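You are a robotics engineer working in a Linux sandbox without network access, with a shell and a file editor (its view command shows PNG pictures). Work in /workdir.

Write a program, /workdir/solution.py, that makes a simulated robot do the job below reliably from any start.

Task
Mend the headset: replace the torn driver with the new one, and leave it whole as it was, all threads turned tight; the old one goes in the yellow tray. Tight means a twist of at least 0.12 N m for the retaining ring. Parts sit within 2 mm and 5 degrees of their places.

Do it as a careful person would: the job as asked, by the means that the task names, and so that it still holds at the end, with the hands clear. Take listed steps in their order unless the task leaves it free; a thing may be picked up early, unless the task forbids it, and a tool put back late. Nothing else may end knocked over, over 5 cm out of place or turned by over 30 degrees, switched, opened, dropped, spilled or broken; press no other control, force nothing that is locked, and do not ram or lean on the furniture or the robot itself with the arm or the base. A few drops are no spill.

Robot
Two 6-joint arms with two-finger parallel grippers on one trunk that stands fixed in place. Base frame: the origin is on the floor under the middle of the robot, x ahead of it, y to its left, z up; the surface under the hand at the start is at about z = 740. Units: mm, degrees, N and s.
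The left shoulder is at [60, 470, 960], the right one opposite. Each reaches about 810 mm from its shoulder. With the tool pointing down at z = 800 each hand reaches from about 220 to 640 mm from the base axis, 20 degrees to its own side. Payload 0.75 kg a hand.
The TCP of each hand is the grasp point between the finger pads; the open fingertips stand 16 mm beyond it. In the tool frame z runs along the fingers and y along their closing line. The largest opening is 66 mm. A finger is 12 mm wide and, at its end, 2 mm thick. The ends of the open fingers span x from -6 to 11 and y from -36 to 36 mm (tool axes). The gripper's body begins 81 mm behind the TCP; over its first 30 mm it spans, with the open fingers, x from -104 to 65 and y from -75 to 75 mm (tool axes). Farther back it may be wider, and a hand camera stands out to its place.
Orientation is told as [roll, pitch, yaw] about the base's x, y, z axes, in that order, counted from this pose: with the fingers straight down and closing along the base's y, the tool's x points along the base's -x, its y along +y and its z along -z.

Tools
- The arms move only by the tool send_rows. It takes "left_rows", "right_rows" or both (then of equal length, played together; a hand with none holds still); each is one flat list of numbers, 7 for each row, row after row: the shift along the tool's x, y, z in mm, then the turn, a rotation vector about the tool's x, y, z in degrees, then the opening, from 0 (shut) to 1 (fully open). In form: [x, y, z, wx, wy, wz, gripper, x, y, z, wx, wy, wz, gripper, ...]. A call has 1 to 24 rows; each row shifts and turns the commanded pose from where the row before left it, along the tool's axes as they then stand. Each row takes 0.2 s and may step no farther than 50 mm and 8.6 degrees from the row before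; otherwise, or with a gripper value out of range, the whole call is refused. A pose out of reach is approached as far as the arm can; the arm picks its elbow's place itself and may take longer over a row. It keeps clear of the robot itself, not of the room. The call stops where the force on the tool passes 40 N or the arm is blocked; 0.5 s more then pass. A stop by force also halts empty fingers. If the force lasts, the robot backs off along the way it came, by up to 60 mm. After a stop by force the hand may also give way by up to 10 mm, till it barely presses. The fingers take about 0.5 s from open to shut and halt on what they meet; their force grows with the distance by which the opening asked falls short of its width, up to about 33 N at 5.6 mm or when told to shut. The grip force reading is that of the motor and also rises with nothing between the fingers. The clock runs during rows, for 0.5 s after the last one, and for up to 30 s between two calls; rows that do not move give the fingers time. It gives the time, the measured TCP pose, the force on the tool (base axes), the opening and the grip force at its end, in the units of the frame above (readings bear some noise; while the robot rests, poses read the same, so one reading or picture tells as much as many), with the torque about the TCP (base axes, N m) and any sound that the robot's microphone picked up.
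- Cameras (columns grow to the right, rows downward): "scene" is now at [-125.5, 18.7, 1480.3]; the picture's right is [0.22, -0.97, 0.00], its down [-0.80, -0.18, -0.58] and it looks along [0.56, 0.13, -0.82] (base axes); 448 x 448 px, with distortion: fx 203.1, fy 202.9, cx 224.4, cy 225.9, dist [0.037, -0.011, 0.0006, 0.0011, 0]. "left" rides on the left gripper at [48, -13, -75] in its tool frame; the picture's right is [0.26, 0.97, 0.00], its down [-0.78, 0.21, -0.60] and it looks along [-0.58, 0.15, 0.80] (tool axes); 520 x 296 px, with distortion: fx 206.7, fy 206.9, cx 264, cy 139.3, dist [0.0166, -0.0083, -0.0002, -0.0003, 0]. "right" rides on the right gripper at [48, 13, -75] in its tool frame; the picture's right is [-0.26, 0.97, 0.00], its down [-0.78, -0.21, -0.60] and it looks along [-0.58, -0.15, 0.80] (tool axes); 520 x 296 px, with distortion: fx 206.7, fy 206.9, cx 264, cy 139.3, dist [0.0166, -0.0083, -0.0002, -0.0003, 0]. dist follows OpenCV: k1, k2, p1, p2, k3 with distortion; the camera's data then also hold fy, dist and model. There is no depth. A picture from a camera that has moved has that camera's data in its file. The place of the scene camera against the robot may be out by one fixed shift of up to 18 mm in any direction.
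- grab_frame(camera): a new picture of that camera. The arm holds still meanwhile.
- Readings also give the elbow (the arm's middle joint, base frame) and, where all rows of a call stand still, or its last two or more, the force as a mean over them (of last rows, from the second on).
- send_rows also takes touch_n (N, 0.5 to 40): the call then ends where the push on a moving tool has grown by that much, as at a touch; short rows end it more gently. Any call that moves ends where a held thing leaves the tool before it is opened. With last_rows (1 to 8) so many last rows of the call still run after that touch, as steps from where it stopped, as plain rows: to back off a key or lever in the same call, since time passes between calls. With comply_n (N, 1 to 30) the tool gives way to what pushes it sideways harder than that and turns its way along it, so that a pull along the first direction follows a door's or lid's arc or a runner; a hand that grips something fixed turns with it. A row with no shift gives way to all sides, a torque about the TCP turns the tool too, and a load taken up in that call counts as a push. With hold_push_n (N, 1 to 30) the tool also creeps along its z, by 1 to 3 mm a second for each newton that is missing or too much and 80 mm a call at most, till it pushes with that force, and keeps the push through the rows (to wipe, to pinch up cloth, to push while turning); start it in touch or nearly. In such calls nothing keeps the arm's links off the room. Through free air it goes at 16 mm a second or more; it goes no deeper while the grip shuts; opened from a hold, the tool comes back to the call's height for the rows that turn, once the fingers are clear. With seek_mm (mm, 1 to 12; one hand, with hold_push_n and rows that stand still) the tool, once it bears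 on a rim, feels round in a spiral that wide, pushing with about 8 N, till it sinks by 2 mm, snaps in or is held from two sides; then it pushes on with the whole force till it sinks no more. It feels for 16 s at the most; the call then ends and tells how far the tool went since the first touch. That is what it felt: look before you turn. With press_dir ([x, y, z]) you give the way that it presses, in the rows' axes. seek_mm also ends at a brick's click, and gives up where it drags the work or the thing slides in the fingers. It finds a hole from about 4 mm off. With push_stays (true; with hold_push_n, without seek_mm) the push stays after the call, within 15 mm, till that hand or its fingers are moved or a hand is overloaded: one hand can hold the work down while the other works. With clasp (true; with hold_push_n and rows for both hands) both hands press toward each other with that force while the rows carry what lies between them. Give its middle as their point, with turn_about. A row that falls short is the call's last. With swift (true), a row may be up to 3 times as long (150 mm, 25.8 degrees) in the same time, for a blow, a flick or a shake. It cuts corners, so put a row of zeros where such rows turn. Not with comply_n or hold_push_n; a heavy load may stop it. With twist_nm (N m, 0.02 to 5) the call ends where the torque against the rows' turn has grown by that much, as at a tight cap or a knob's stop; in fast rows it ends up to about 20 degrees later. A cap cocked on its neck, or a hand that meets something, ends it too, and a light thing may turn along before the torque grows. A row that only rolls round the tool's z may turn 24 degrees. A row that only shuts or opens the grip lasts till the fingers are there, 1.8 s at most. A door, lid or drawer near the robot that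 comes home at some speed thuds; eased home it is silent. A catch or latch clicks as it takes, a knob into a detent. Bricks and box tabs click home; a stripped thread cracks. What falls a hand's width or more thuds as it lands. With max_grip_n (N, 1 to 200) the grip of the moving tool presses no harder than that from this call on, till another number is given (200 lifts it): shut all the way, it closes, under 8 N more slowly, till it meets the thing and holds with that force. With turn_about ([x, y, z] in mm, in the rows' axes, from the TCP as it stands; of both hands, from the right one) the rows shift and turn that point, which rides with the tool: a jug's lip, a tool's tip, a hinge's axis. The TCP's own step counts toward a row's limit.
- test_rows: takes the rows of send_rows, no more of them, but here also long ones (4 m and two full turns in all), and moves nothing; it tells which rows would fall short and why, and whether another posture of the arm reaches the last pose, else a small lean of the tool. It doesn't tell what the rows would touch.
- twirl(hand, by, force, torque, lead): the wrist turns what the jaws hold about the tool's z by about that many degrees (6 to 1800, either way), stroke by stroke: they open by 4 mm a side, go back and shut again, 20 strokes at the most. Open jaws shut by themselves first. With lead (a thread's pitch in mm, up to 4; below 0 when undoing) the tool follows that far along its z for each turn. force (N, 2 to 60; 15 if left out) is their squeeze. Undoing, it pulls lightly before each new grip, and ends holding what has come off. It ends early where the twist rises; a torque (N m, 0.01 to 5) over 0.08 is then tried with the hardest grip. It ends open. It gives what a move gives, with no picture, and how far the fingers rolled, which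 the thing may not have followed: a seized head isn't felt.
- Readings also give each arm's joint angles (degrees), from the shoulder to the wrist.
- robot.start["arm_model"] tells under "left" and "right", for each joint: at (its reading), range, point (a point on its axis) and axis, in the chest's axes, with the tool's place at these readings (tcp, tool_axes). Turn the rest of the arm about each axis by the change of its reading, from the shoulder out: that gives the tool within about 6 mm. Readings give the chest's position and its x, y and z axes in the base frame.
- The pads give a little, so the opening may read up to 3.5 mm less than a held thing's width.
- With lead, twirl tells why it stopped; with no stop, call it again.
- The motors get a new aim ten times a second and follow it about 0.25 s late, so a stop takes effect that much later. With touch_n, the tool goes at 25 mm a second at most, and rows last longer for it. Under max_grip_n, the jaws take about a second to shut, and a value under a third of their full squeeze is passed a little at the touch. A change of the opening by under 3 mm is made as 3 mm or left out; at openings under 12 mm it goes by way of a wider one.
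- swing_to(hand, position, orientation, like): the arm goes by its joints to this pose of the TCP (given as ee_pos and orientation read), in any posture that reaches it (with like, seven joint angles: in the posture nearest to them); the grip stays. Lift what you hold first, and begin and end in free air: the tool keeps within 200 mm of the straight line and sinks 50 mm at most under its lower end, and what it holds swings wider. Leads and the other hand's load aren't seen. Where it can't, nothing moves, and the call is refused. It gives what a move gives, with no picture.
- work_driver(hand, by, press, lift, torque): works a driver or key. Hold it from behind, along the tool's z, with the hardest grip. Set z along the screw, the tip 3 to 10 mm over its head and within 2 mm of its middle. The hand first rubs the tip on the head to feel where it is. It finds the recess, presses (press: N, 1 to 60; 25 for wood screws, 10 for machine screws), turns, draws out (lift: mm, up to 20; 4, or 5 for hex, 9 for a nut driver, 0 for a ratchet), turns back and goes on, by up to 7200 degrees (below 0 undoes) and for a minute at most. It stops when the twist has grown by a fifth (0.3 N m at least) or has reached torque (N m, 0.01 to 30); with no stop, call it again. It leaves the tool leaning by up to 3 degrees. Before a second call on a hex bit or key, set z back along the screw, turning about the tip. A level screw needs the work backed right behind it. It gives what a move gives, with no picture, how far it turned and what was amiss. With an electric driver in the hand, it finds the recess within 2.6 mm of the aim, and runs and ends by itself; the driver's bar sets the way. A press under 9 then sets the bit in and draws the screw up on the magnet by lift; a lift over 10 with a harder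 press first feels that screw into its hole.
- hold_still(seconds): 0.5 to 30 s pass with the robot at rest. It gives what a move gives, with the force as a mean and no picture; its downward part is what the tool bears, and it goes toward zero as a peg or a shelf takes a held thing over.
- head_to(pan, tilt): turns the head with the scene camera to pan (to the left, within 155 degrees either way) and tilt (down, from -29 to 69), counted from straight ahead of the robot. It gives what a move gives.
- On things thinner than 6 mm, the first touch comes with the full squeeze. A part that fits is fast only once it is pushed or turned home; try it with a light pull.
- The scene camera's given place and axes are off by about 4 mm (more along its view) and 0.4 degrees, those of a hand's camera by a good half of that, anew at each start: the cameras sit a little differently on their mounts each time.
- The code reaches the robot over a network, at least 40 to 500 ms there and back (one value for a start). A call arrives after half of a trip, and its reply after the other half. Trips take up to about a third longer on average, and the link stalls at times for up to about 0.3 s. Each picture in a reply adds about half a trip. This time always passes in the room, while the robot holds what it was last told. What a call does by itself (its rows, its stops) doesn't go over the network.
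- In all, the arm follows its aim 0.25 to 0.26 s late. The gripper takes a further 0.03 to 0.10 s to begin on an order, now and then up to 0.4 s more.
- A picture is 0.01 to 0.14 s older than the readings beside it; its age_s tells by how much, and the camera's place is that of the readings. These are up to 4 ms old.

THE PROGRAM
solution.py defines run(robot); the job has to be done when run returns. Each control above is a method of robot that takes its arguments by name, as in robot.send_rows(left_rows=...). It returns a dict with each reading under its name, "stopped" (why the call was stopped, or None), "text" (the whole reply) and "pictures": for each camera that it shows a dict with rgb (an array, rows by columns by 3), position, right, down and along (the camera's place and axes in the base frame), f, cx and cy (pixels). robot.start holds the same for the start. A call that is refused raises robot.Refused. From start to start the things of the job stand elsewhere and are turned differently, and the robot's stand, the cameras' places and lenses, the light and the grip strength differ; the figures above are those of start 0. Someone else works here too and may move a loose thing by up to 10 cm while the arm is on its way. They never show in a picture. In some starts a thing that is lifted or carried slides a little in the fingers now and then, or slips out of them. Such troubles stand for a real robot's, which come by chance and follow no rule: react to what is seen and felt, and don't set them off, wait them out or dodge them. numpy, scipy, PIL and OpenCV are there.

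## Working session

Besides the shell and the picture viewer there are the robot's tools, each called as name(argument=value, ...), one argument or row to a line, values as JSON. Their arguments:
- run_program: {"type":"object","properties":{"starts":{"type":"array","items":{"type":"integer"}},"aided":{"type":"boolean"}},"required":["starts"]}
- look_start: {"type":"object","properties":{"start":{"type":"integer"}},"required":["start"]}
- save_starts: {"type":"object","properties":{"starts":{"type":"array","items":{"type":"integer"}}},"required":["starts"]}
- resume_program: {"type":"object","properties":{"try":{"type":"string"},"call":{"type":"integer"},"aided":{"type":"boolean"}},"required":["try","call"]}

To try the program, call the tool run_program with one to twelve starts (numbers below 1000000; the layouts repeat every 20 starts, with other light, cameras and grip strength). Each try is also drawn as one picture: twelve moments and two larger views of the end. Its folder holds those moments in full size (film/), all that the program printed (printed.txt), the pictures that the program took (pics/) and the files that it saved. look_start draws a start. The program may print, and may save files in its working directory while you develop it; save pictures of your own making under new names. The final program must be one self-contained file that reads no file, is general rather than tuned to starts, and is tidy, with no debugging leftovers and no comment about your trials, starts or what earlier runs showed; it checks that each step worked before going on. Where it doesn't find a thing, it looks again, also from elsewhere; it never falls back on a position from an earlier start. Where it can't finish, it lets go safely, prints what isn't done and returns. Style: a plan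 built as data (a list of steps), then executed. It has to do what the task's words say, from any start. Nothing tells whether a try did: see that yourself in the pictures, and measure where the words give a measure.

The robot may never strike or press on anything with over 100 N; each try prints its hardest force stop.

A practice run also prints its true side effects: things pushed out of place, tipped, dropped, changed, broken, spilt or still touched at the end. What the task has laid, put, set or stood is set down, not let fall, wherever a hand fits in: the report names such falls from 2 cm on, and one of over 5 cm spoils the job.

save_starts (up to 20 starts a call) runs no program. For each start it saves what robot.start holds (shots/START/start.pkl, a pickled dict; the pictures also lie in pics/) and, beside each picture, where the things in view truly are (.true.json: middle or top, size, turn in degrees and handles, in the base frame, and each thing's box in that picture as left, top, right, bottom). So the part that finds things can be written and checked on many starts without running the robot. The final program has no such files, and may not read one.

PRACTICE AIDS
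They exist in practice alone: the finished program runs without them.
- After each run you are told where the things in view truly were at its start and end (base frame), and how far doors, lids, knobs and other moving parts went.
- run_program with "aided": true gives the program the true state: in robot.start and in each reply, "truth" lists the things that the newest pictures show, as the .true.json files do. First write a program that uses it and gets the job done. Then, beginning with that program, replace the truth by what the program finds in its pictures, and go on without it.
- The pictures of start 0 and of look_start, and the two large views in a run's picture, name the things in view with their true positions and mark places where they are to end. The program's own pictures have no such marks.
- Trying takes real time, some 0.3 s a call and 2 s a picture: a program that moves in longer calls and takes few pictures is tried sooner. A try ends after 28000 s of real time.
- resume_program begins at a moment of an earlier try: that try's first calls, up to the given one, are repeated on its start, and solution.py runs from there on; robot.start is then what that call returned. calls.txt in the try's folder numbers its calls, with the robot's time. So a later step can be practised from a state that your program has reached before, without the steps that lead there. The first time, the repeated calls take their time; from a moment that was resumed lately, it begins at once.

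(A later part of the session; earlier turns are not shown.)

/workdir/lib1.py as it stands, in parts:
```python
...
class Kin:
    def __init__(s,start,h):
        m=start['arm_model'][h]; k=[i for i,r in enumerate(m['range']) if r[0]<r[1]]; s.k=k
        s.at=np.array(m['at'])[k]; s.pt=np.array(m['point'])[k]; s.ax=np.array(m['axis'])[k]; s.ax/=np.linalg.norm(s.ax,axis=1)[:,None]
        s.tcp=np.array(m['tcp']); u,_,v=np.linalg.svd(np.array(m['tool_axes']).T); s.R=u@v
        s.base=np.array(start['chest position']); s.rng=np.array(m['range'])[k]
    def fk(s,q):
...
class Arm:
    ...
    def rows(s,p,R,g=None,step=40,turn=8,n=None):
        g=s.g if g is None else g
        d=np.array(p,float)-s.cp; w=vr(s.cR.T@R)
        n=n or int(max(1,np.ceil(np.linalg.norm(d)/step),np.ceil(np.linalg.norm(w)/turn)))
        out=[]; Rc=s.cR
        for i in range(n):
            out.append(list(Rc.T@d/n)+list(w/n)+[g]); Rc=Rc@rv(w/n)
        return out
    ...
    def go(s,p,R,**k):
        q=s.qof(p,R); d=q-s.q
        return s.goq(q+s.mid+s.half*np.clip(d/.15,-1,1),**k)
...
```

View /workdir/v/a.png

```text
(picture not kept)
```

```bash
cd /workdir; mkdir -p src; cat > src/a_head.py <<'E'
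"""Mend the headset: swap the torn driver for the new one and close the cup up again.

Each arm first calibrates itself on the headset with its own camera. From then on every
thing is measured from close by before it is gripped, measured again in the fingers, and
looked at once more after it has been let go. Units: mm, degrees, N.
"""
import itertools

import cv2
import numpy as np
from scipy import ndimage
from scipy.optimize import least_squares
from scipy.spatial.transform import Rotation

UP = np.array([0.0, 0.0, 1.0])
DOWN_POSE = np.diag([-1.0, 1.0, -1.0])
FULL_GAP = 66.0
TIP = 16.0
TIP_X = 3.0

TABLE = 740.0
CUP_SPACING = 124.0
RING_TOP = TABLE + 38.3
PAD_TOP = TABLE + 50.0


class Trouble(Exception):
    """A step did not have the effect that it should have."""


# ---------------------------------------------------------------- geometry

def vec(*values):
    return np.array(values, float)


def unit(v):
    return v / np.linalg.norm(v, axis=-1, keepdims=True)


def flat(v):
    return vec(v[0], v[1], 0)


def at_height(v, z):
    return vec(v[0], v[1], z)


def apart(a, b):
    """Distance between two points as seen from above."""
    return float(np.hypot(a[0] - b[0], a[1] - b[1]))


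def turn(rotation_vector):
    return Rotation.from_rotvec(rotation_vector, degrees=True).as_matrix()


def turn_vector(matrix):
    return Rotation.from_matrix(matrix).as_rotvec(degrees=True)


def heading(v):
    return float(np.degrees(np.arctan2(v[1], v[0])))


def bearing(degrees):
    return vec(np.cos(np.radians(degrees)), np.sin(np.radians(degrees)), 0)


def tilt_of(axes):
    return float(np.degrees(np.arccos(min(1.0, abs(axes[2, 2])))))


def nearest_rotation(matrix):
    u, _, vt = np.linalg.svd(matrix)
    return u @ vt


def tool_axes(yaw=0.0, lean=0.0, towards=0.0):
    """Fingers down, turned by yaw, with the wrist leaning over towards a heading."""
    return turn(lean * bearing(towards + 90)) @ turn(yaw * UP) @ DOWN_POSE


E
cat > src/b_sight.py <<'E'
# ---------------------------------------------------------------- pictures

WOOD = vec(190, 155, 120)
CHANNELS = {"red": vec(1, -1.6, 0.6), "warm": vec(1, 0, -1), "light": vec(1, 1, 1) / 3}


def sample(image, uv, outside=np.nan):
    return ndimage.map_coordinates(image, [uv[..., 1], uv[..., 0]], order=1, cval=outside)


class View:
    """A picture with the place and axes of its camera."""

    def __init__(self, picture, gain=1.0):
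        self.rgb = np.asarray(picture["rgb"], np.float32) * np.float32(gain)
        self.place = np.array(picture["position"], float)
        self.axes = nearest_rotation(np.array([picture[k] for k in ("right", "down", "along")]).T)
        self.focal = vec(picture["f"], picture.get("fy", picture["f"]))
        self.middle = vec(picture["cx"], picture["cy"])
        self.lens = np.array(picture.get("dist", np.zeros(5)), float)
        self.hidden = np.zeros(self.rgb.shape[:2], np.float32)
        self.channels = {}

    def channel(self, name):
        if name not in self.channels:
            self.channels[name] = (self.rgb @ CHANNELS[name]).astype(np.float32)
        return self.channels[name]

    def pixel(self, local):
        depth = np.maximum(local[..., 2], 1e-3)
        x, y = np.clip(local[..., 0] / depth, -2, 2), np.clip(local[..., 1] / depth, -2, 2)
        k1, k2, p1, p2, k3 = self.lens
        r = np.minimum(x * x + y * y, 3.0)
        swell = 1 + r * (k1 + r * (k2 + r * k3))
        bent = np.stack([x * swell + 2 * p1 * x * y + p2 * (r + 2 * x * x),
                         y * swell + 2 * p2 * x * y + p1 * (r + 2 * y * y)], -1)
        return bent * self.focal + self.middle

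    def project(self, points):
        return self.pixel((points - self.place) @ self.axes)

    def on_plane(self, uv, z):
        """Where the rays through these pixels meet the level z."""
        uv = np.asarray(uv, float)
        ray = np.concatenate([(uv - self.middle) / self.focal, np.ones(uv.shape[:-1] + (1,))], -1)
        for _ in range(6):
            ray[..., :2] += (uv - self.pixel(ray)) / self.focal
        ray = ray @ self.axes.T
        return self.place + ray * ((z - self.place[2]) / np.minimum(ray[..., 2:], -1e-3))

    def hide(self, points, margin=3):
        """Marks the part of the picture that the hull of these points covers."""
        mask = np.zeros(self.hidden.shape, np.uint8)
        cv2.fillConvexPoly(mask, cv2.convexHull(np.round(self.project(points)).astype(np.int32)), 1)
        mask = cv2.dilate(mask, np.ones((2 * margin + 1,) * 2, np.uint8))
        self.hidden = np.maximum(self.hidden, mask)

    def white_balance(self):
        """The gains that give the table's wood its usual colour."""
        x, y = np.meshgrid(np.arange(260, 560, 4.0), np.arange(-350, 500, 4.0))
        uv = self.project(np.stack([x.ravel(), y.ravel(), np.full(x.size, TABLE)], -1))
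        colours = np.stack([sample(self.rgb[..., k], uv) for k in range(3)], -1)
        colours = colours[np.isfinite(colours[:, 0])]
        colours = colours[(colours[:, 0] > 1.2 * colours[:, 2]) & (colours[:, 0] > 70)]
        return WOOD / np.median(colours, axis=0) if len(colours) > 50 else np.ones(3)


# ---------------------------------------------------------------- outlines
# A shape is a function of the eye's place (in the shape's own axes) that gives its visible
# edges: (points, outward directions, tangents, colour channel, sign of the outward step).

def rim(profile, eye, channel, sign, centre=(0, 0, 0), hole=False, keep=None, count=72):
    """The silhouette of a round body with a profile of (radius, height) pairs."""
    profile = np.array(profile, float)
    angle = np.arange(count) * 2 * np.pi / count
    outward = np.stack([np.cos(angle), np.sin(angle), np.zeros(count)], -1)
    eye = eye - centre
    facing = outward @ eye
    slope = (profile[:, 0] - facing[:, None]) / np.maximum(eye[2] - profile[:, 1], 1.0)
    edge = profile[slope.argmin(1) if hole else slope.argmax(1)]
    points = centre + edge[:, :1] * outward + edge[:, 1:] * UP
    use = np.ones(count, bool) if keep is None else (facing > keep[0]) & (facing < keep[1])
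    return points[use], outward[use], np.cross(UP, outward)[use], channel, sign


def quarter(radius, height, across, up):
    angle = np.radians(np.linspace(0, 90, 10))
    return np.stack([radius + across * np.cos(angle), height + up * np.sin(angle)], -1)


FAR = 1e4
PAD_OUTSIDE = quarter(42.9, -9.8, 6.1, 9.8)


def closed_cup_shape(eye, centre=(0, 0, 0)):
    """A cup with ring and pad, from the middle of the ring's top."""
    return [rim([(25.9, 0)], eye, "red", -1, centre, keep=(-FAR, 20)),
            rim([(17.1, 0)], eye, "red", 1, centre, keep=(17, FAR)),
            rim(PAD_OUTSIDE + [0, PAD_TOP - RING_TOP], eye, "warm", 1, centre, keep=(-FAR, 45))]


def headset_shape(eye):
    return [edge for side in (-1, 1)
            for edge in closed_cup_shape(eye, vec(0, side * CUP_SPACING / 2, 0))]


def finger_corners(gap, side, length):
    """The wedge at the end of a finger, in the tool's axes."""
    return np.array([[x, side * y, TIP - back] for back in (0, length)
                     for x in (-1.92 - 0.355 * back, 7.87 + 0.2 * back)
                     for y in (gap / 2 + 0.04 + 0.097 * back, gap / 2 + 2.25 + 0.437 * back)])


def finger_root(gap, side):
    return np.array([[x, side * (gap / 2 + y), z] for x, y, z in itertools.product(
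        (-25, 24), (4, 43), (-36, -52))])


def open_fingers_shape(eye):
    edges = []
    for side in (-1, 1):
        corners = finger_corners(FULL_GAP, side, 24)
        seen = (corners - eye)[:, :2] / (corners - eye)[:, 2:]
        hull = cv2.convexHull(seen.astype(np.float32), returnPoints=False)[:, 0]
        for i, j in zip(hull, np.roll(hull, 1)):
            if min(i, j) > 3 or i ^ j == 1:
                continue
            part = np.linspace(0.25, 0.75, 6) if max(i, j) < 4 else np.linspace(0.12, 0.88, 14)
            points = corners[i] + part[:, None] * (corners[j] - corners[i])
            tangent = unit(corners[j] - corners[i])
            outward = unit(np.cross(tangent, points[0] - eye))
            outward *= np.sign(outward @ (points[0] - corners.mean(0)))
            edges.append((points, np.tile(outward, (len(part), 1)),
                          np.tile(tangent, (len(part), 1)), "light", 1))
    return edges


class Sighting:
    """A shape's pose as fitted to a picture, and how well the picture bears it out."""

    def __init__(self, view, shape, centre, axes=np.eye(3)):
        self.view, self.shape = view, shape
        self.centre, self.axes = np.array(centre, float), axes
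        self.matched, self.share, self.information = 0, 0.0, np.zeros((6, 6))

    def edges(self):
        """The shape's edges: points in the room, their pixels and normals in the picture."""
        view = self.view
        for points, outward, tangent, channel, sign in self.shape(
                self.axes.T @ (view.place - self.centre)):
            if not len(points):
                continue
            points = self.centre + points @ self.axes.T
            uv = view.project(points)
            along = view.project(points + 0.1 * tangent @ self.axes.T) - uv
            normal = unit(np.stack([along[:, 1], -along[:, 0]], -1) + 1e-9)
            out = view.project(points + 0.1 * outward @ self.axes.T) - uv
            normal *= np.where((normal * out).sum(1) < 0, -1, 1)[:, None]
            yield points, uv, normal, channel, sign

    def sweep(self, reach, step=1.5):
        """Moves the shape within its own plane to where its edges match best."""
        span = np.arange(-reach, reach + step / 2, step)
        shifts = np.array([(x, y, 0) for x in span for y in span if np.hypot(x, y) <= reach])
        shifts = shifts @ self.axes.T
        score = np.zeros(len(shifts))
        height, width = self.view.hidden.shape
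        for points, _, normal, channel, sign in self.edges():
            slopes = [ndimage.gaussian_filter(self.view.channel(channel), 1.6, order=order)
                      * (1 - self.view.hidden) for order in ((0, 1), (1, 0))]
            points, normal = points[::2], normal[::2]
            uv = np.round(self.view.project(points + shifts[:, None])).astype(int)
            u, v = np.clip(uv[..., 0], 0, width - 1), np.clip(uv[..., 1], 0, height - 1)
            step_up = sign * (slopes[0][v, u] * normal[:, 0] + slopes[1][v, u] * normal[:, 1])
            score += (np.tanh(step_up / 6) * (u == uv[..., 0]) * (v == uv[..., 1])).sum(1)
        self.centre = self.centre + shifts[score.argmax()]
        return self

    def matches(self, window):
        """For each edge point in sight, the strongest step of colour across it."""
        offsets = np.arange(-window - 2, window + 2.01, 0.25)
        found, expected = [np.zeros((0, 7))], 0
        for points, uv, normal, channel, sign in self.edges():
            line = uv[:, None] + offsets[:, None] * normal[:, None]
            along = np.stack([-normal[:, 1], normal[:, 0]], -1)[:, None]
            image = self.view.channel(channel)
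            values = np.mean([sample(image, line + k * along) for k in (-1, 0, 1)], 0)
            in_sight = np.isfinite(values).all(1) & (sample(self.view.hidden, uv, 1) < 0.01)
            slope = np.nan_to_num(4 * sign * ndimage.gaussian_filter1d(values, 3, order=1))
            best = slope[:, 7:-7].argmax(1) + 7
            before, peak, after = (slope[np.arange(len(uv)), best + k] for k in (-1, 0, 1))
            good = in_sight & (peak > 3.5) & (peak >= before) & (peak >= after)
            shift = offsets[best] + (before - after) / 8 / np.minimum(before - 2 * peak + after, -1e-6)
            found.append(np.hstack([points, uv + shift[:, None] * normal, normal])[good])
            expected += in_sight.sum()
        return np.vstack(found), expected

    def refine(self, spread, windows=(5, 3, 2, 2)):
        """Fits the pose; spread says how far each of its six parts is likely to be out."""
        prior = np.diag(1 / np.array(spread, float) ** 2)
        moved = np.zeros(6)
        for window in windows:
            found, expected = self.matches(window)
            points, target, normal = found[:, :3], found[:, 3:5], found[:, 5:]

            def miss(change):
                shifted = self.centre + change[:3] + (points - self.centre) @ turn(change[3:]).T
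                return ((self.view.project(shifted) - target) * normal).sum(1)

            start = miss(np.zeros(6))
            slope = np.array([(miss(0.01 * e) - start) / 0.01 for e in np.eye(6)]).T
            change = np.zeros(6)
            for scale in (1.0, 0.5, 0.3, 0.2, 0.2):
                weight = 1 / (1 + ((start + slope @ change) / (scale * window)) ** 2) / 0.6 ** 2
                self.information = slope.T @ (slope * weight[:, None])
                change = -np.linalg.solve(self.information + prior,
                                          slope.T @ (start * weight) + prior @ moved)
            self.matched = int((abs(miss(change)) < 0.8).sum())
            self.share = self.matched / max(expected, 1)
            self.centre, self.axes = self.centre + change[:3], turn(change[3:]) @ self.axes
            moved += change
        return self

    def sure(self, count=40, share=0.6):
        return self.matched >= count and self.share >= share


E
cat > src/c_hand.py <<'E'
# ---------------------------------------------------------------- arms

class Chain:
    """The kinematics of one arm."""

    def __init__(self, start, name):
        model = start["arm_model"][name]
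        self.joints = [k for k, (low, high) in enumerate(model["range"]) if low < high]
        self.zero, self.points, axes, self.limits = (
            np.array(model[key], float)[self.joints] for key in ("at", "point", "axis", "range"))
        self.axes = unit(axes)
        self.tcp = np.array(model["tcp"], float)
        self.tool = nearest_rotation(np.array(model["tool_axes"]).T)
        self.chest = np.array(start["chest position"], float)
        self.shoulder = self.chest + self.points[1]

    def forward(self, q):
        """The TCP, the tool's axes and their change with each joint."""
        rotation, shift, axes, points = np.eye(3), self.chest, [], []
        for axis, point, step in zip(self.axes, self.points, turn(self.axes * (q - self.zero)[:, None])):
            axes.append(rotation @ axis)
            points.append(rotation @ point + shift)
            shift = shift + rotation @ (point - step @ point)
            rotation = rotation @ step
        tcp = rotation @ self.tcp + shift
        jacobian = np.vstack([np.radians(np.cross(axes, tcp - points)).T, np.array(axes).T])
        return tcp, rotation @ self.tool, jacobian

    def inverse(self, tcp, axes, q):
        """The joint angles nearest to q for this pose, and how far they fall short of it."""
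        q = np.array(q, float)
        for _ in range(40):
            p, r, jacobian = self.forward(q)
            error = np.r_[tcp - p, turn_vector(axes @ r.T)]
            if abs(error).max() < 2e-3:
                break
            step = np.linalg.solve(jacobian.T @ jacobian + 1e-4 * np.eye(6), jacobian.T @ error)
            q = np.clip(q + step * min(1.0, 20 / abs(step).max()), *self.limits.T)
        return q, abs(error).max()


class Hand:
    """One arm with its camera. Poses are true ones: the readings, corrected by calibration."""

    STICTION = vec(0.38, 0.85, 0.6, 0.14, 0.2, 0.4)
    CALIBRATION_SPREAD = np.r_[1.5, 1, 1, 3, 3, 3, [2] * 3, [0.25] * 3]

    def __init__(self, robot, name):
        self.robot, self.name = robot, name
        self.chain = Chain(robot.start, name)
        self.side = np.sign(self.chain.shoulder[1])
        self.calibration = np.zeros(15)
        self.sag = np.zeros(6)
        self.read(robot.start)
        self.aim = self.reading
        self.opening = min(1.0, self.gap / FULL_GAP)
        first = View(robot.start["pictures"][name])
        tcp, axes = self.reading
        self.mount = axes.T @ (first.place - tcp), axes.T @ first.axes
        self.gain = first.white_balance()

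    # -- state

    def read(self, reply):
        name = self.name
        self.reply = reply
        axes = Rotation.from_euler("xyz", reply[name + "_orientation"], degrees=True).as_matrix()
        self.reading = np.array(reply[name + "_ee_pos"], float), axes @ DOWN_POSE
        angles = np.array(reply[name + "_joint angles"], float)[self.chain.joints]
        self.q = self.chain.inverse(*self.reading, angles)[0]
        self.gap = reply[name + "_finger_gap"]
        self.force = np.array(reply[name + "_wrist_force"], float)
        self.tcp, self.axes = self.pose(self.q, self.calibration)
        if "commanded pose is now the measured one" in reply["text"] and reply["stopped"]:
            self.aim = self.reading
        return reply

    def pose(self, q, calibration):
        tcp, axes, _ = self.chain.forward(q + calibration[:6])
        return tcp + calibration[12:], axes

    def camera_in_tool(self, calibration):
        return self.mount[0] + calibration[6:9], turn(calibration[9:12]) @ self.mount[1]

    def camera(self, q, calibration):
        tcp, axes = self.pose(q, calibration)
        place, camera_axes = self.camera_in_tool(calibration)
        return tcp + axes @ place, axes @ camera_axes

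    def joints_for(self, tcp, axes, near=None):
        offsets = self.calibration[:6]
        near = self.q if near is None else near
        q, short = self.chain.inverse(tcp - self.calibration[12:], axes, near + offsets)
        return q - offsets, short

    def lag(self):
        return self.chain.inverse(*self.aim, self.q)[0] - self.q

    # -- seeing

    def look(self):
        picture = self.robot.grab_frame(camera=self.name)["pictures"][self.name]
        view = View(picture, self.gain)
        view.q, view.gap = self.q, self.gap
        return self.place_view(view)

    def place_view(self, view):
        """Gives a view its calibrated camera and masks the fingers in it."""
        view.place, view.axes = self.camera(view.q, self.calibration)
        tcp, axes = self.pose(view.q, self.calibration)
        view.hidden = np.zeros_like(view.hidden)
        for side in (-1, 1):
            for corners in finger_corners(view.gap, side, 62), finger_root(view.gap, side):
                view.hide(tcp + corners @ axes.T)
        return view

    def calibrate(self, views, fingers, headset, headset_spread, base_spread):
        """Fits joint offsets, camera mount and base to sightings of the headset and fingers.

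        Returns the headset's place and yaw, which are fitted along with them.
        """
        def whitener(sighting, slack):
            covariance = np.linalg.inv(sighting.information + 1e-4 * np.eye(6)) + np.diag(slack) ** 2
            return np.linalg.cholesky(np.linalg.inv(covariance)).T

        def miss(sighting, seen_from, camera, centre, axes):
            carry = seen_from[1] @ camera[1].T
            return np.r_[seen_from[0] + carry @ (centre - camera[0]) - sighting.centre,
                         turn_vector(carry @ axes @ sighting.axes.T)]

        view_weights = [whitener(s, [0.3] * 3 + [0.12] * 3) for s, _ in views]
        finger_weights = [whitener(s, [0.2] * 3 + [0.1] * 3) for s, _ in fingers]
        spread = np.r_[self.CALIBRATION_SPREAD, base_spread, headset_spread]

        def residuals(x):
            pose = at_height(headset + x[15:], RING_TOP), turn((headset[2] + x[17]) * UP)
            out = [w @ miss(s, seen_from, self.camera(s.view.q, x[:15]), *pose)
                   for w, (s, seen_from) in zip(view_weights, views)]
            out += [w @ miss(s, seen_from, self.camera_in_tool(x[:15]), np.zeros(3), np.eye(3))
                    for w, (s, seen_from) in zip(finger_weights, fingers)]
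            return np.concatenate(out + [x / spread])

        fit = least_squares(residuals, np.r_[self.calibration, 0, 0, 0], loss="soft_l1", f_scale=2)
        self.calibration = fit.x[:15]
        self.tcp, self.axes = self.pose(self.q, self.calibration)
        return headset + fit.x[15:]

    def sight_fingers(self, view):
        """The open fingers as seen in the tool's axes, with the camera that saw them."""
        view.place, view.axes = seen_from = self.camera_in_tool(self.calibration)
        view.hidden = np.zeros_like(view.hidden)
        sighting = Sighting(view, open_fingers_shape, np.zeros(3)).sweep(7, 0.5)
        sighting.refine([3] * 3 + [0.3] * 3)
        self.place_view(view)
        return sighting, seen_from

    # -- moving

    def send(self, rows, **options):
        for first in range(0, len(rows), 24):
            part = np.array(rows[first:first + 24], float)
            tcp, axes = self.aim
            for row in part:
                tcp, axes = tcp + axes @ row[:3], axes @ turn(row[3:6])
            reply = self.robot.send_rows(**{self.name + "_rows": part.ravel().tolist()}, **options)
            self.aim, self.opening = (tcp, axes), part[-1, 6]
            if self.read(reply)["stopped"]:
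                break
        return self.reply

    def rows_to(self, q, stride, opening=None):
        """Rows that take the commanded pose straight to that of these joint angles."""
        tcp, axes, _ = self.chain.forward(q)
        shift, rotation = tcp - self.aim[0], turn_vector(self.aim[1].T @ axes)
        largest_turn = 8 if np.hypot(*rotation[:2]) > 0 else 8
        count = int(np.ceil(max(np.linalg.norm(shift) / stride, np.linalg.norm(rotation) / largest_turn, 1)))
        opening = self.opening if opening is None else opening
        return [np.r_[(self.aim[1] @ turn(rotation * k / count)).T @ shift / count,
                      rotation / count, opening] for k in range(count)]

    def move(self, tcp, axes=None, stride=35, opening=None, **options):
        """Goes straight to a pose, leading each joint by its friction."""
        q, short = self.joints_for(tcp, self.axes if axes is None else axes)
        if short > 1:
            raise Trouble(f"the {self.name} arm cannot reach {np.round(tcp)}")
        way = q - self.q
        lead = np.where(abs(way) > 0.05, self.sag + self.STICTION * np.sign(way), self.lag())
        return self.send(self.rows_to(q + lead, stride, opening), **options)

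    def settle(self, tcp, axes, within=0.5, height=1.2, tries=8):
        """Creeps up to a pose, waking as few joints as will do. Returns the miss sideways."""
        weight = within / vec(within, within, height, 0.5, 0.5, 1.5)
        for _ in range(tries):
            error = np.r_[tcp - self.tcp, turn_vector(axes @ self.axes.T)]
            if (np.hypot(*error[:2]) < within and abs(error[2]) < height
                    and np.hypot(*error[3:5]) < max(0.6, within) and abs(error[5]) < 2):
                break
            way = self.joints_for(tcp, axes)[0] - self.q
            if np.linalg.norm(error[:3]) < 8:
                way = self.fewest_joints(error * weight, weight)
            before, lag, sign = self.q, self.lag(), np.sign(way)
            pushing = (lag - self.sag) * sign > 0.8 * self.STICTION
            if (pushing & (abs(lag - self.sag) > self.STICTION + 1.2)).any():
                break
            onward = lag + np.where(abs(way) < 0.6, 0.85 * way, way - 0.1 * sign)
            afresh = way + self.sag + 0.85 * self.STICTION * sign
            lead = np.where(sign == 0, lag, np.where(pushing, onward, afresh))
            self.send(self.rows_to(self.q + lead, 20))
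            surplus = np.clip(self.lag() - self.sag - self.STICTION * sign, -0.5, 0.5)
            self.sag += np.where((self.q - before) * sign > 0.07, 0.35 * surplus, 0)
        return apart(tcp, self.tcp)

    def fewest_joints(self, error, weight):
        jacobian = self.chain.forward(self.q + self.calibration[:6])[2] * weight[:, None]
        unrest = vec(0.1, 0.15, 0.2, 0.04, 0.06, 0.01)
        options = []
        for used in map(np.array, itertools.product((True, False), repeat=6)):
            if used.any():
                way = np.zeros(6)
                way[used] = np.linalg.lstsq(jacobian[:, used], error, rcond=None)[0]
                cost = ((jacobian @ way - error) ** 2).sum() + unrest[used].sum() + 0.1 * way @ way
                options.append((cost, way))
        return min(options, key=lambda option: option[0])[1]

    def set_gap(self, gap, **options):
        return self.send([np.r_[np.zeros(6), np.clip(gap / FULL_GAP, 0, 1)]], **options)

    def still(self, count):
        return [np.r_[np.zeros(6), self.opening]] * count


E
cat > dev.py <<'E'
import glob,pickle
def load(*parts):
    ns={}
    exec(compile(''.join(open(f).read() for f in parts or sorted(glob.glob('/workdir/src/*.py'))),'sol','exec'),ns); return ns
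globals().update({k:v for k,v in load().items() if not k.startswith('__')})
np.set_printoptions(precision=2,suppress=True,linewidth=220)
def draw(view,sights=(),s=2,box=None):
    im=np.clip(view.rgb,0,255).astype(np.uint8).copy(); edge=(view.hidden>0)^ndimage.binary_erosion(view.hidden>0,border_value=1); im[edge]=(0,120,255)
    im=cv2.resize(im,None,fx=s,fy=s,interpolation=cv2.INTER_CUBIC)
    for si in sights:
        for _,uv,_,_,_ in si.edges():
            for q in uv: cv2.circle(im,tuple(np.round((q+.5)*s-.5).astype(int).tolist()),1,(0,255,0),-1)
    return im if box is None else im[box[1]*s:box[3]*s,box[0]*s:box[2]*s]
def sheet(ims,cols,dst='/workdir/v/a.png'):
    h=max(i.shape[0] for i in ims);w=max(i.shape[1] for i in ims)
    ims=[np.pad(i,((0,h-i.shape[0]),(0,w-i.shape[1]),(0,0))) for i in ims]+[np.zeros((h,w,3),np.uint8)]*(-len(ims)%cols)
    cv2.imwrite(dst,np.vstack([np.hstack(ims[i:i+cols]) for i in range(0,len(ims),cols)])[...,::-1])
class Fake:
    def __init__(s,start): s.start=start; s.next=None
    def grab_frame(s,camera): return s.next
E
cat > t6.py <<'E'
from dev import *
import time
for st in (0,3,5):
    log,mv,s=pickle.load(open(f'runs/003_start{st}/log.pkl','rb')); r=Fake(s); H=Hand(r,'left')
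    T={t['name']:t for t in s['truth']}; a=vec(*T['torn driver']['centre']); b=vec(*T['good driver']['centre'])
    hs0=vec(*((a+b)/2)[:2],heading(a-b)-90); hs=hs0+[8,-9,1]; views=[];fing=[]; t0=time.time()
    for n,i in enumerate((1,5,7,11)):
        H.read(log[i][2][2]); r.next=log[i][1]; v=H.look()
        f=H.sight_fingers(v)
        if f[0].sure(): fing.append(f)
        si=Sighting(v,headset_shape,at_height(hs,RING_TOP),turn(hs[2]*UP)).sweep(40 if n==0 else 10).refine([10]*3+[4]*3,(10,6,4,3,2,2))
        views.append((si,(v.place,v.axes))); hs=H.calibrate(views,fing,hs,[30,30,5],[3,3,3])
        print(st,i,si.matched,round(si.share,2),f[0].matched,round(f[0].share,2),H.calibration,hs-hs0)
    print(time.time()-t0); ims=[]
    for i in (0,2,4,6,9,10,12,14,16,20,22,23,24):
        H.read(log[i][2][2]); r.next=log[i][1]; v=H.look()
        si=Sighting(v,headset_shape,at_height(hs,RING_TOP),turn(hs[2]*UP)).refine([3]*3+[1]*3)
        print('   ',i,si.matched,round(si.share,2),si.centre-at_height(hs,RING_TOP),turn_vector(si.axes)-hs[2]*UP)
s=pickle.load(open('shots/3/start.pkl','rb')); r=Fake(s); H=Hand(r,'left'); H.calibration[6:9]=[-3.45,.15,2.74]
from PIL import Image
ims=[]
for f,g in zip((3,5,8,10),(66,52.8,39.9,19.9)):
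    r.next={'pictures':{'left':dict(s['pictures']['left'],rgb=np.array(Image.open(f'runs/005_start3/pics/{f:03d}_left.png').convert('RGB')))}}; H.gap=g; ims.append(draw(H.look(),s=1))
sheet(ims,2)
E
python3 t6.py
```

```text
0 1 175 0.98 64 0.94 [-0.15  0.    0.05 -1.07  2.57  0.23 -2.37  0.25 -0.29 -0.05  0.    0.08  0.15 -0.12  0.33] [-7.09  3.57  0.15]
0 5 138 0.99 65 0.96 [-0.01 -0.46  0.74 -1.13  2.45  0.42 -2.4   0.39 -0.32  0.02  0.01  0.11  0.02 -0.02 -0.12] [-9.45  5.5   0.2 ]
0 7 216 0.98 68 1.0 [ 0.04 -0.31  0.47 -1.47  2.24  0.83 -2.74  0.4  -0.51  0.    0.29  0.12 -0.02  0.01 -0.26] [-7.36  4.5   0.37]
0 11 119 0.98 68 1.0 [ 0.03 -0.38  0.54 -1.52  2.11  1.01 -2.79  0.42 -0.55  0.01  0.32  0.13 -0.01  0.   -0.69] [-6.76  4.47  0.55]
0.6623971462249756
    0 182 1.0 [-0.43  0.23  0.24] [ 0.01 -0.09  0.02]
    2 166 0.99 [-0.11  0.27 -0.28] [-0.33 -0.56 -0.12]
    4 134 0.99 [ 0.49  0.07 -0.36] [ 0.1  -0.14  0.13]
    6 116 0.98 [ 0.05 -0.08  0.23] [-0.26 -0.24 -0.01]
    9 139 0.99 [ 0.29 -0.07 -0.14] [-0.06 -0.41  0.05]
    10 120 0.98 [0.01 0.16 0.29] [0.03 0.07 0.  ]
    12 123 0.98 [-0.34  0.08  0.03] [ 0.23  0.67 -0.13]
    14 173 0.99 [-0.17 -0.11  0.33] [-0.3  -0.56 -0.11]
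    16 138 0.98 [0.23 0.25 0.01] [-0.1  -0.27  0.07]
    20 160 0.99 [ 0.15 -0.23  0.07] [-0.16 -0.32 -0.14]
    22 10 1.0 [ 0.13 -0.33 -0.48] [-0.11 -0.03 -0.02]
    23 54 1.0 [-0.06 -0.75 -0.44] [-0.71 -0.13 -0.01]
    24 146 0.97 [ 0.3   0.19 -0.73] [0.17 0.29 0.12]
3 1 168 0.98 57 0.84 [ 0.22  0.12 -0.02 -3.66 -0.96 -0.   -3.39  0.14  2.71 -0.01 -0.04 -0.   -0.01 -0.17 -0.21] [9.22 9.03 0.7 ]
3 5 140 0.99 64 0.94 [ 0.04  0.33 -0.38 -3.95 -0.86 -0.33 -3.42  0.08  2.74 -0.04 -0.04 -0.02 -0.03 -0.   -0.7 ] [12.47  9.43  0.42]
3 7 227 0.97 68 1.0 [ 0.03  0.42 -0.5  -4.15 -1.15 -0.15 -3.63 -0.21  2.67 -0.19  0.12 -0.09 -0.02  0.01 -0.64] [14.15  8.48  0.53]
3 11 120 1.0 64 0.94 [ 0.03  0.29 -0.34 -4.24 -1.3   0.07 -3.69 -0.21  2.63 -0.21  0.19 -0.08 -0.   -0.   -0.99] [14.5   8.83  0.71]
0.6483316421508789
    0 188 1.0 [-0.49  0.92  0.51] [-0.18 -0.12 -0.04]
    2 145 0.99 [ 0.17 -0.27 -0.44] [-0.06 -0.22  0.05]
    4 131 0.98 [ 0.25 -0.49 -0.41] [0.02 0.07 0.12]
    6 128 0.98 [-0.05 -0.03 -0.03] [-0.1  -0.28 -0.12]
    9 144 0.99 [ 0.31  0.15 -0.3 ] [ 0.   -0.17  0.05]
    10 118 0.99 [ 0.07  0.12 -0.15] [ 0.14 -0.07 -0.01]
    12 128 1.0 [-0.11  0.3  -0.43] [ 0.36  0.67 -0.07]
    14 175 0.99 [-0.07  0.01  0.07] [-0.27 -0.28  0.02]
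    16 157 0.99 [ 0.44  0.3  -0.1 ] [ 0.11 -0.12  0.22]
    20 180 0.99 [ 0.19  0.06 -0.01] [-0.14  0.01 -0.07]
    22 23 0.92 [-0.22 -0.65 -0.9 ] [-0.14  0.17  0.02]
    23 50 1.0 [-0.94  0.35 -0.07] [-0.02 -0.17  0.12]
    24 172 0.97 [-0.04 -0.67  0.1 ] [-0.26  0.38 -0.35]
5 1 134 0.98 59 0.87 [-0.42 -0.07 -0.08  3.13 -0.1   0.73 -2.01  2.02  2.27 -0.01 -0.01 -0.06  0.14 -0.02  0.08] [-5.99 -7.29 -1.18]
5 5 147 0.99 67 0.99 [-0.09 -0.28 -0.03  2.89  0.31  0.61 -2.03  2.15  2.3   0.07 -0.01 -0.05  0.02 -0.   -1.71] [-8.31 -6.84 -1.73]
5 7 227 0.96 66 0.97 [ 0.02 -0.31  0.04  2.76  0.    0.9  -2.02  1.94  2.36 -0.03 -0.04 -0.1  -0.01  0.01 -1.82] [-7.71 -7.58 -1.54]
5 11 124 0.99 68 1.0 [ 0.03 -0.3   0.04  2.64 -0.1   1.19 -2.02  2.03  2.31  0.   -0.03 -0.07 -0.01  0.   -1.83] [-7.02 -7.62 -1.34]
0.5724506378173828
    0 206 1.0 [-0.1   0.64  0.61] [0.07 0.03 0.01]
    2 128 0.98 [-0.35 -0.21  0.19] [-0.04 -0.14  0.07]
    4 138 0.99 [ 0.2  -0.36 -0.1 ] [-0.03 -0.08 -0.04]
    6 127 0.98 [-0.13 -0.17  0.3 ] [-0.13 -0.11 -0.27]
    9 145 0.99 [ 0.33 -0.17 -0.08] [-0.07 -0.87  0.08]
    10 120 0.99 [ 0.22  0.08 -0.27] [ 0.41  0.47 -0.03]
    12 122 0.99 [ 0.11 -0.01 -0.05] [-0.06  0.87 -0.01]
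    14 177 1.0 [-0.11 -0.04  0.3 ] [-0.26  0.56 -0.14]
    16 149 1.0 [0.49 0.1  0.01] [ 0.16 -0.39  0.16]
    20 183 1.0 [ 0.14 -0.1   0.08] [-0.19 -0.2  -0.16]
    22 46 0.94 [-0.97 -1.09 -0.33] [-0.5  -0.05 -0.27]
    23 33 1.0 [-0.72  0.04 -0.32] [-0.16  0.04  0.08]
    24 167 0.97 [-0.03 -1.07 -0.45] [-0.05 -0.15 -0.09]
```

View /workdir/v/a.png

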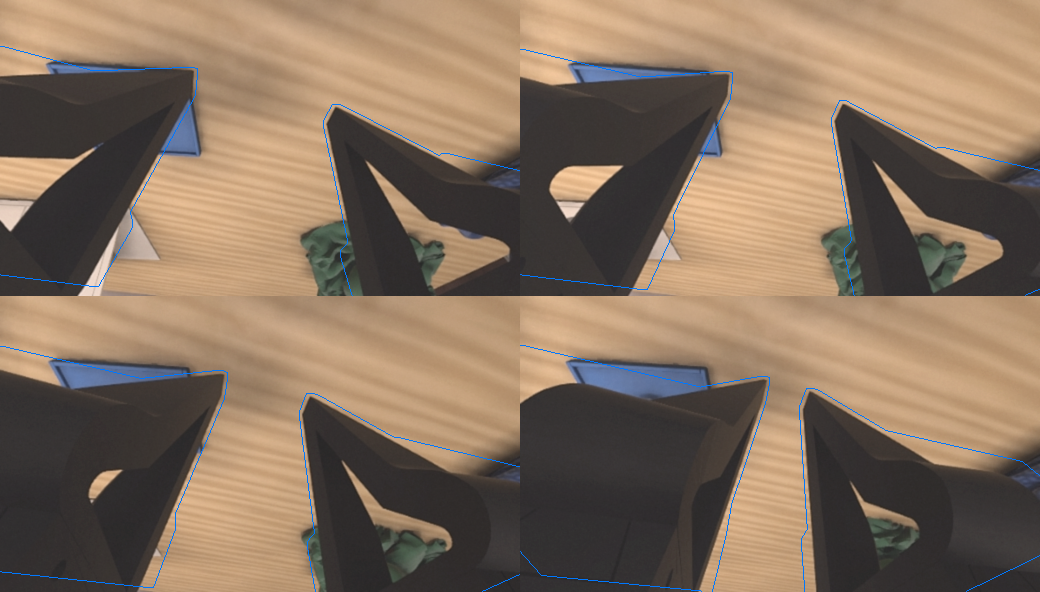

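```bash
cd /workdir; ls; ls runs src; cat src/a_head.py
```

```text
cal0.pkl
cal3.pkl
cal5.pkl
dev.py
exp_head.py
kin0.py
lib0.py
lib1.py
mont.py
pics
runs
shots
solution.py
src
start0
t1.py
t2.py
t3.py
t4.py
t5.py
t6.py
up.py
v
vis0.py
runs:
002_start0
003_start0
003_start3
003_start5
004_start3
005_start3
006_start3

src:
a_head.py
b_sight.py
c_hand.py
"""Mend the headset: swap the torn driver for the new one and close the cup up again.

Each arm first calibrates itself on the headset with its own camera. From then on every
thing is measured from close by before it is gripped, measured again in the fingers, and
looked at once more after it has been let go. Units: mm, degrees, N.
"""
import itertools

import cv2
import numpy as np
from scipy import ndimage
from scipy.optimize import least_squares
from scipy.spatial.transform import Rotation

UP = np.array([0.0, 0.0, 1.0])
DOWN_POSE = np.diag([-1.0, 1.0, -1.0])
FULL_GAP = 66.0
TIP = 16.0
TIP_X = 3.0

TABLE = 740.0
CUP_SPACING = 124.0
RING_TOP = TABLE + 38.3
PAD_TOP = TABLE + 50.0


class Trouble(Exception):
    """A step did not have the effect that it should have."""


# ---------------------------------------------------------------- geometry

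def vec(*values):
    return np.array(values, float)


def unit(v):
    return v / np.linalg.norm(v, axis=-1, keepdims=True)


def flat(v):
    return vec(v[0], v[1], 0)


def at_height(v, z):
    return vec(v[0], v[1], z)


def apart(a, b):
    """Distance between two points as seen from above."""
    return float(np.hypot(a[0] - b[0], a[1] - b[1]))


def turn(rotation_vector):
    return Rotation.from_rotvec(rotation_vector, degrees=True).as_matrix()


def turn_vector(matrix):
    return Rotation.from_matrix(matrix).as_rotvec(degrees=True)


def heading(v):
    return float(np.degrees(np.arctan2(v[1], v[0])))


def bearing(degrees):
    return vec(np.cos(np.radians(degrees)), np.sin(np.radians(degrees)), 0)


def tilt_of(axes):
    return float(np.degrees(np.arccos(min(1.0, abs(axes[2, 2])))))


def nearest_rotation(matrix):
    u, _, vt = np.linalg.svd(matrix)
    return u @ vt


def tool_axes(yaw=0.0, lean=0.0, towards=0.0):
    """Fingers down, turned by yaw, with the wrist leaning over towards a heading."""
    return turn(lean * bearing(towards + 90)) @ turn(yaw * UP) @ DOWN_POSE
```

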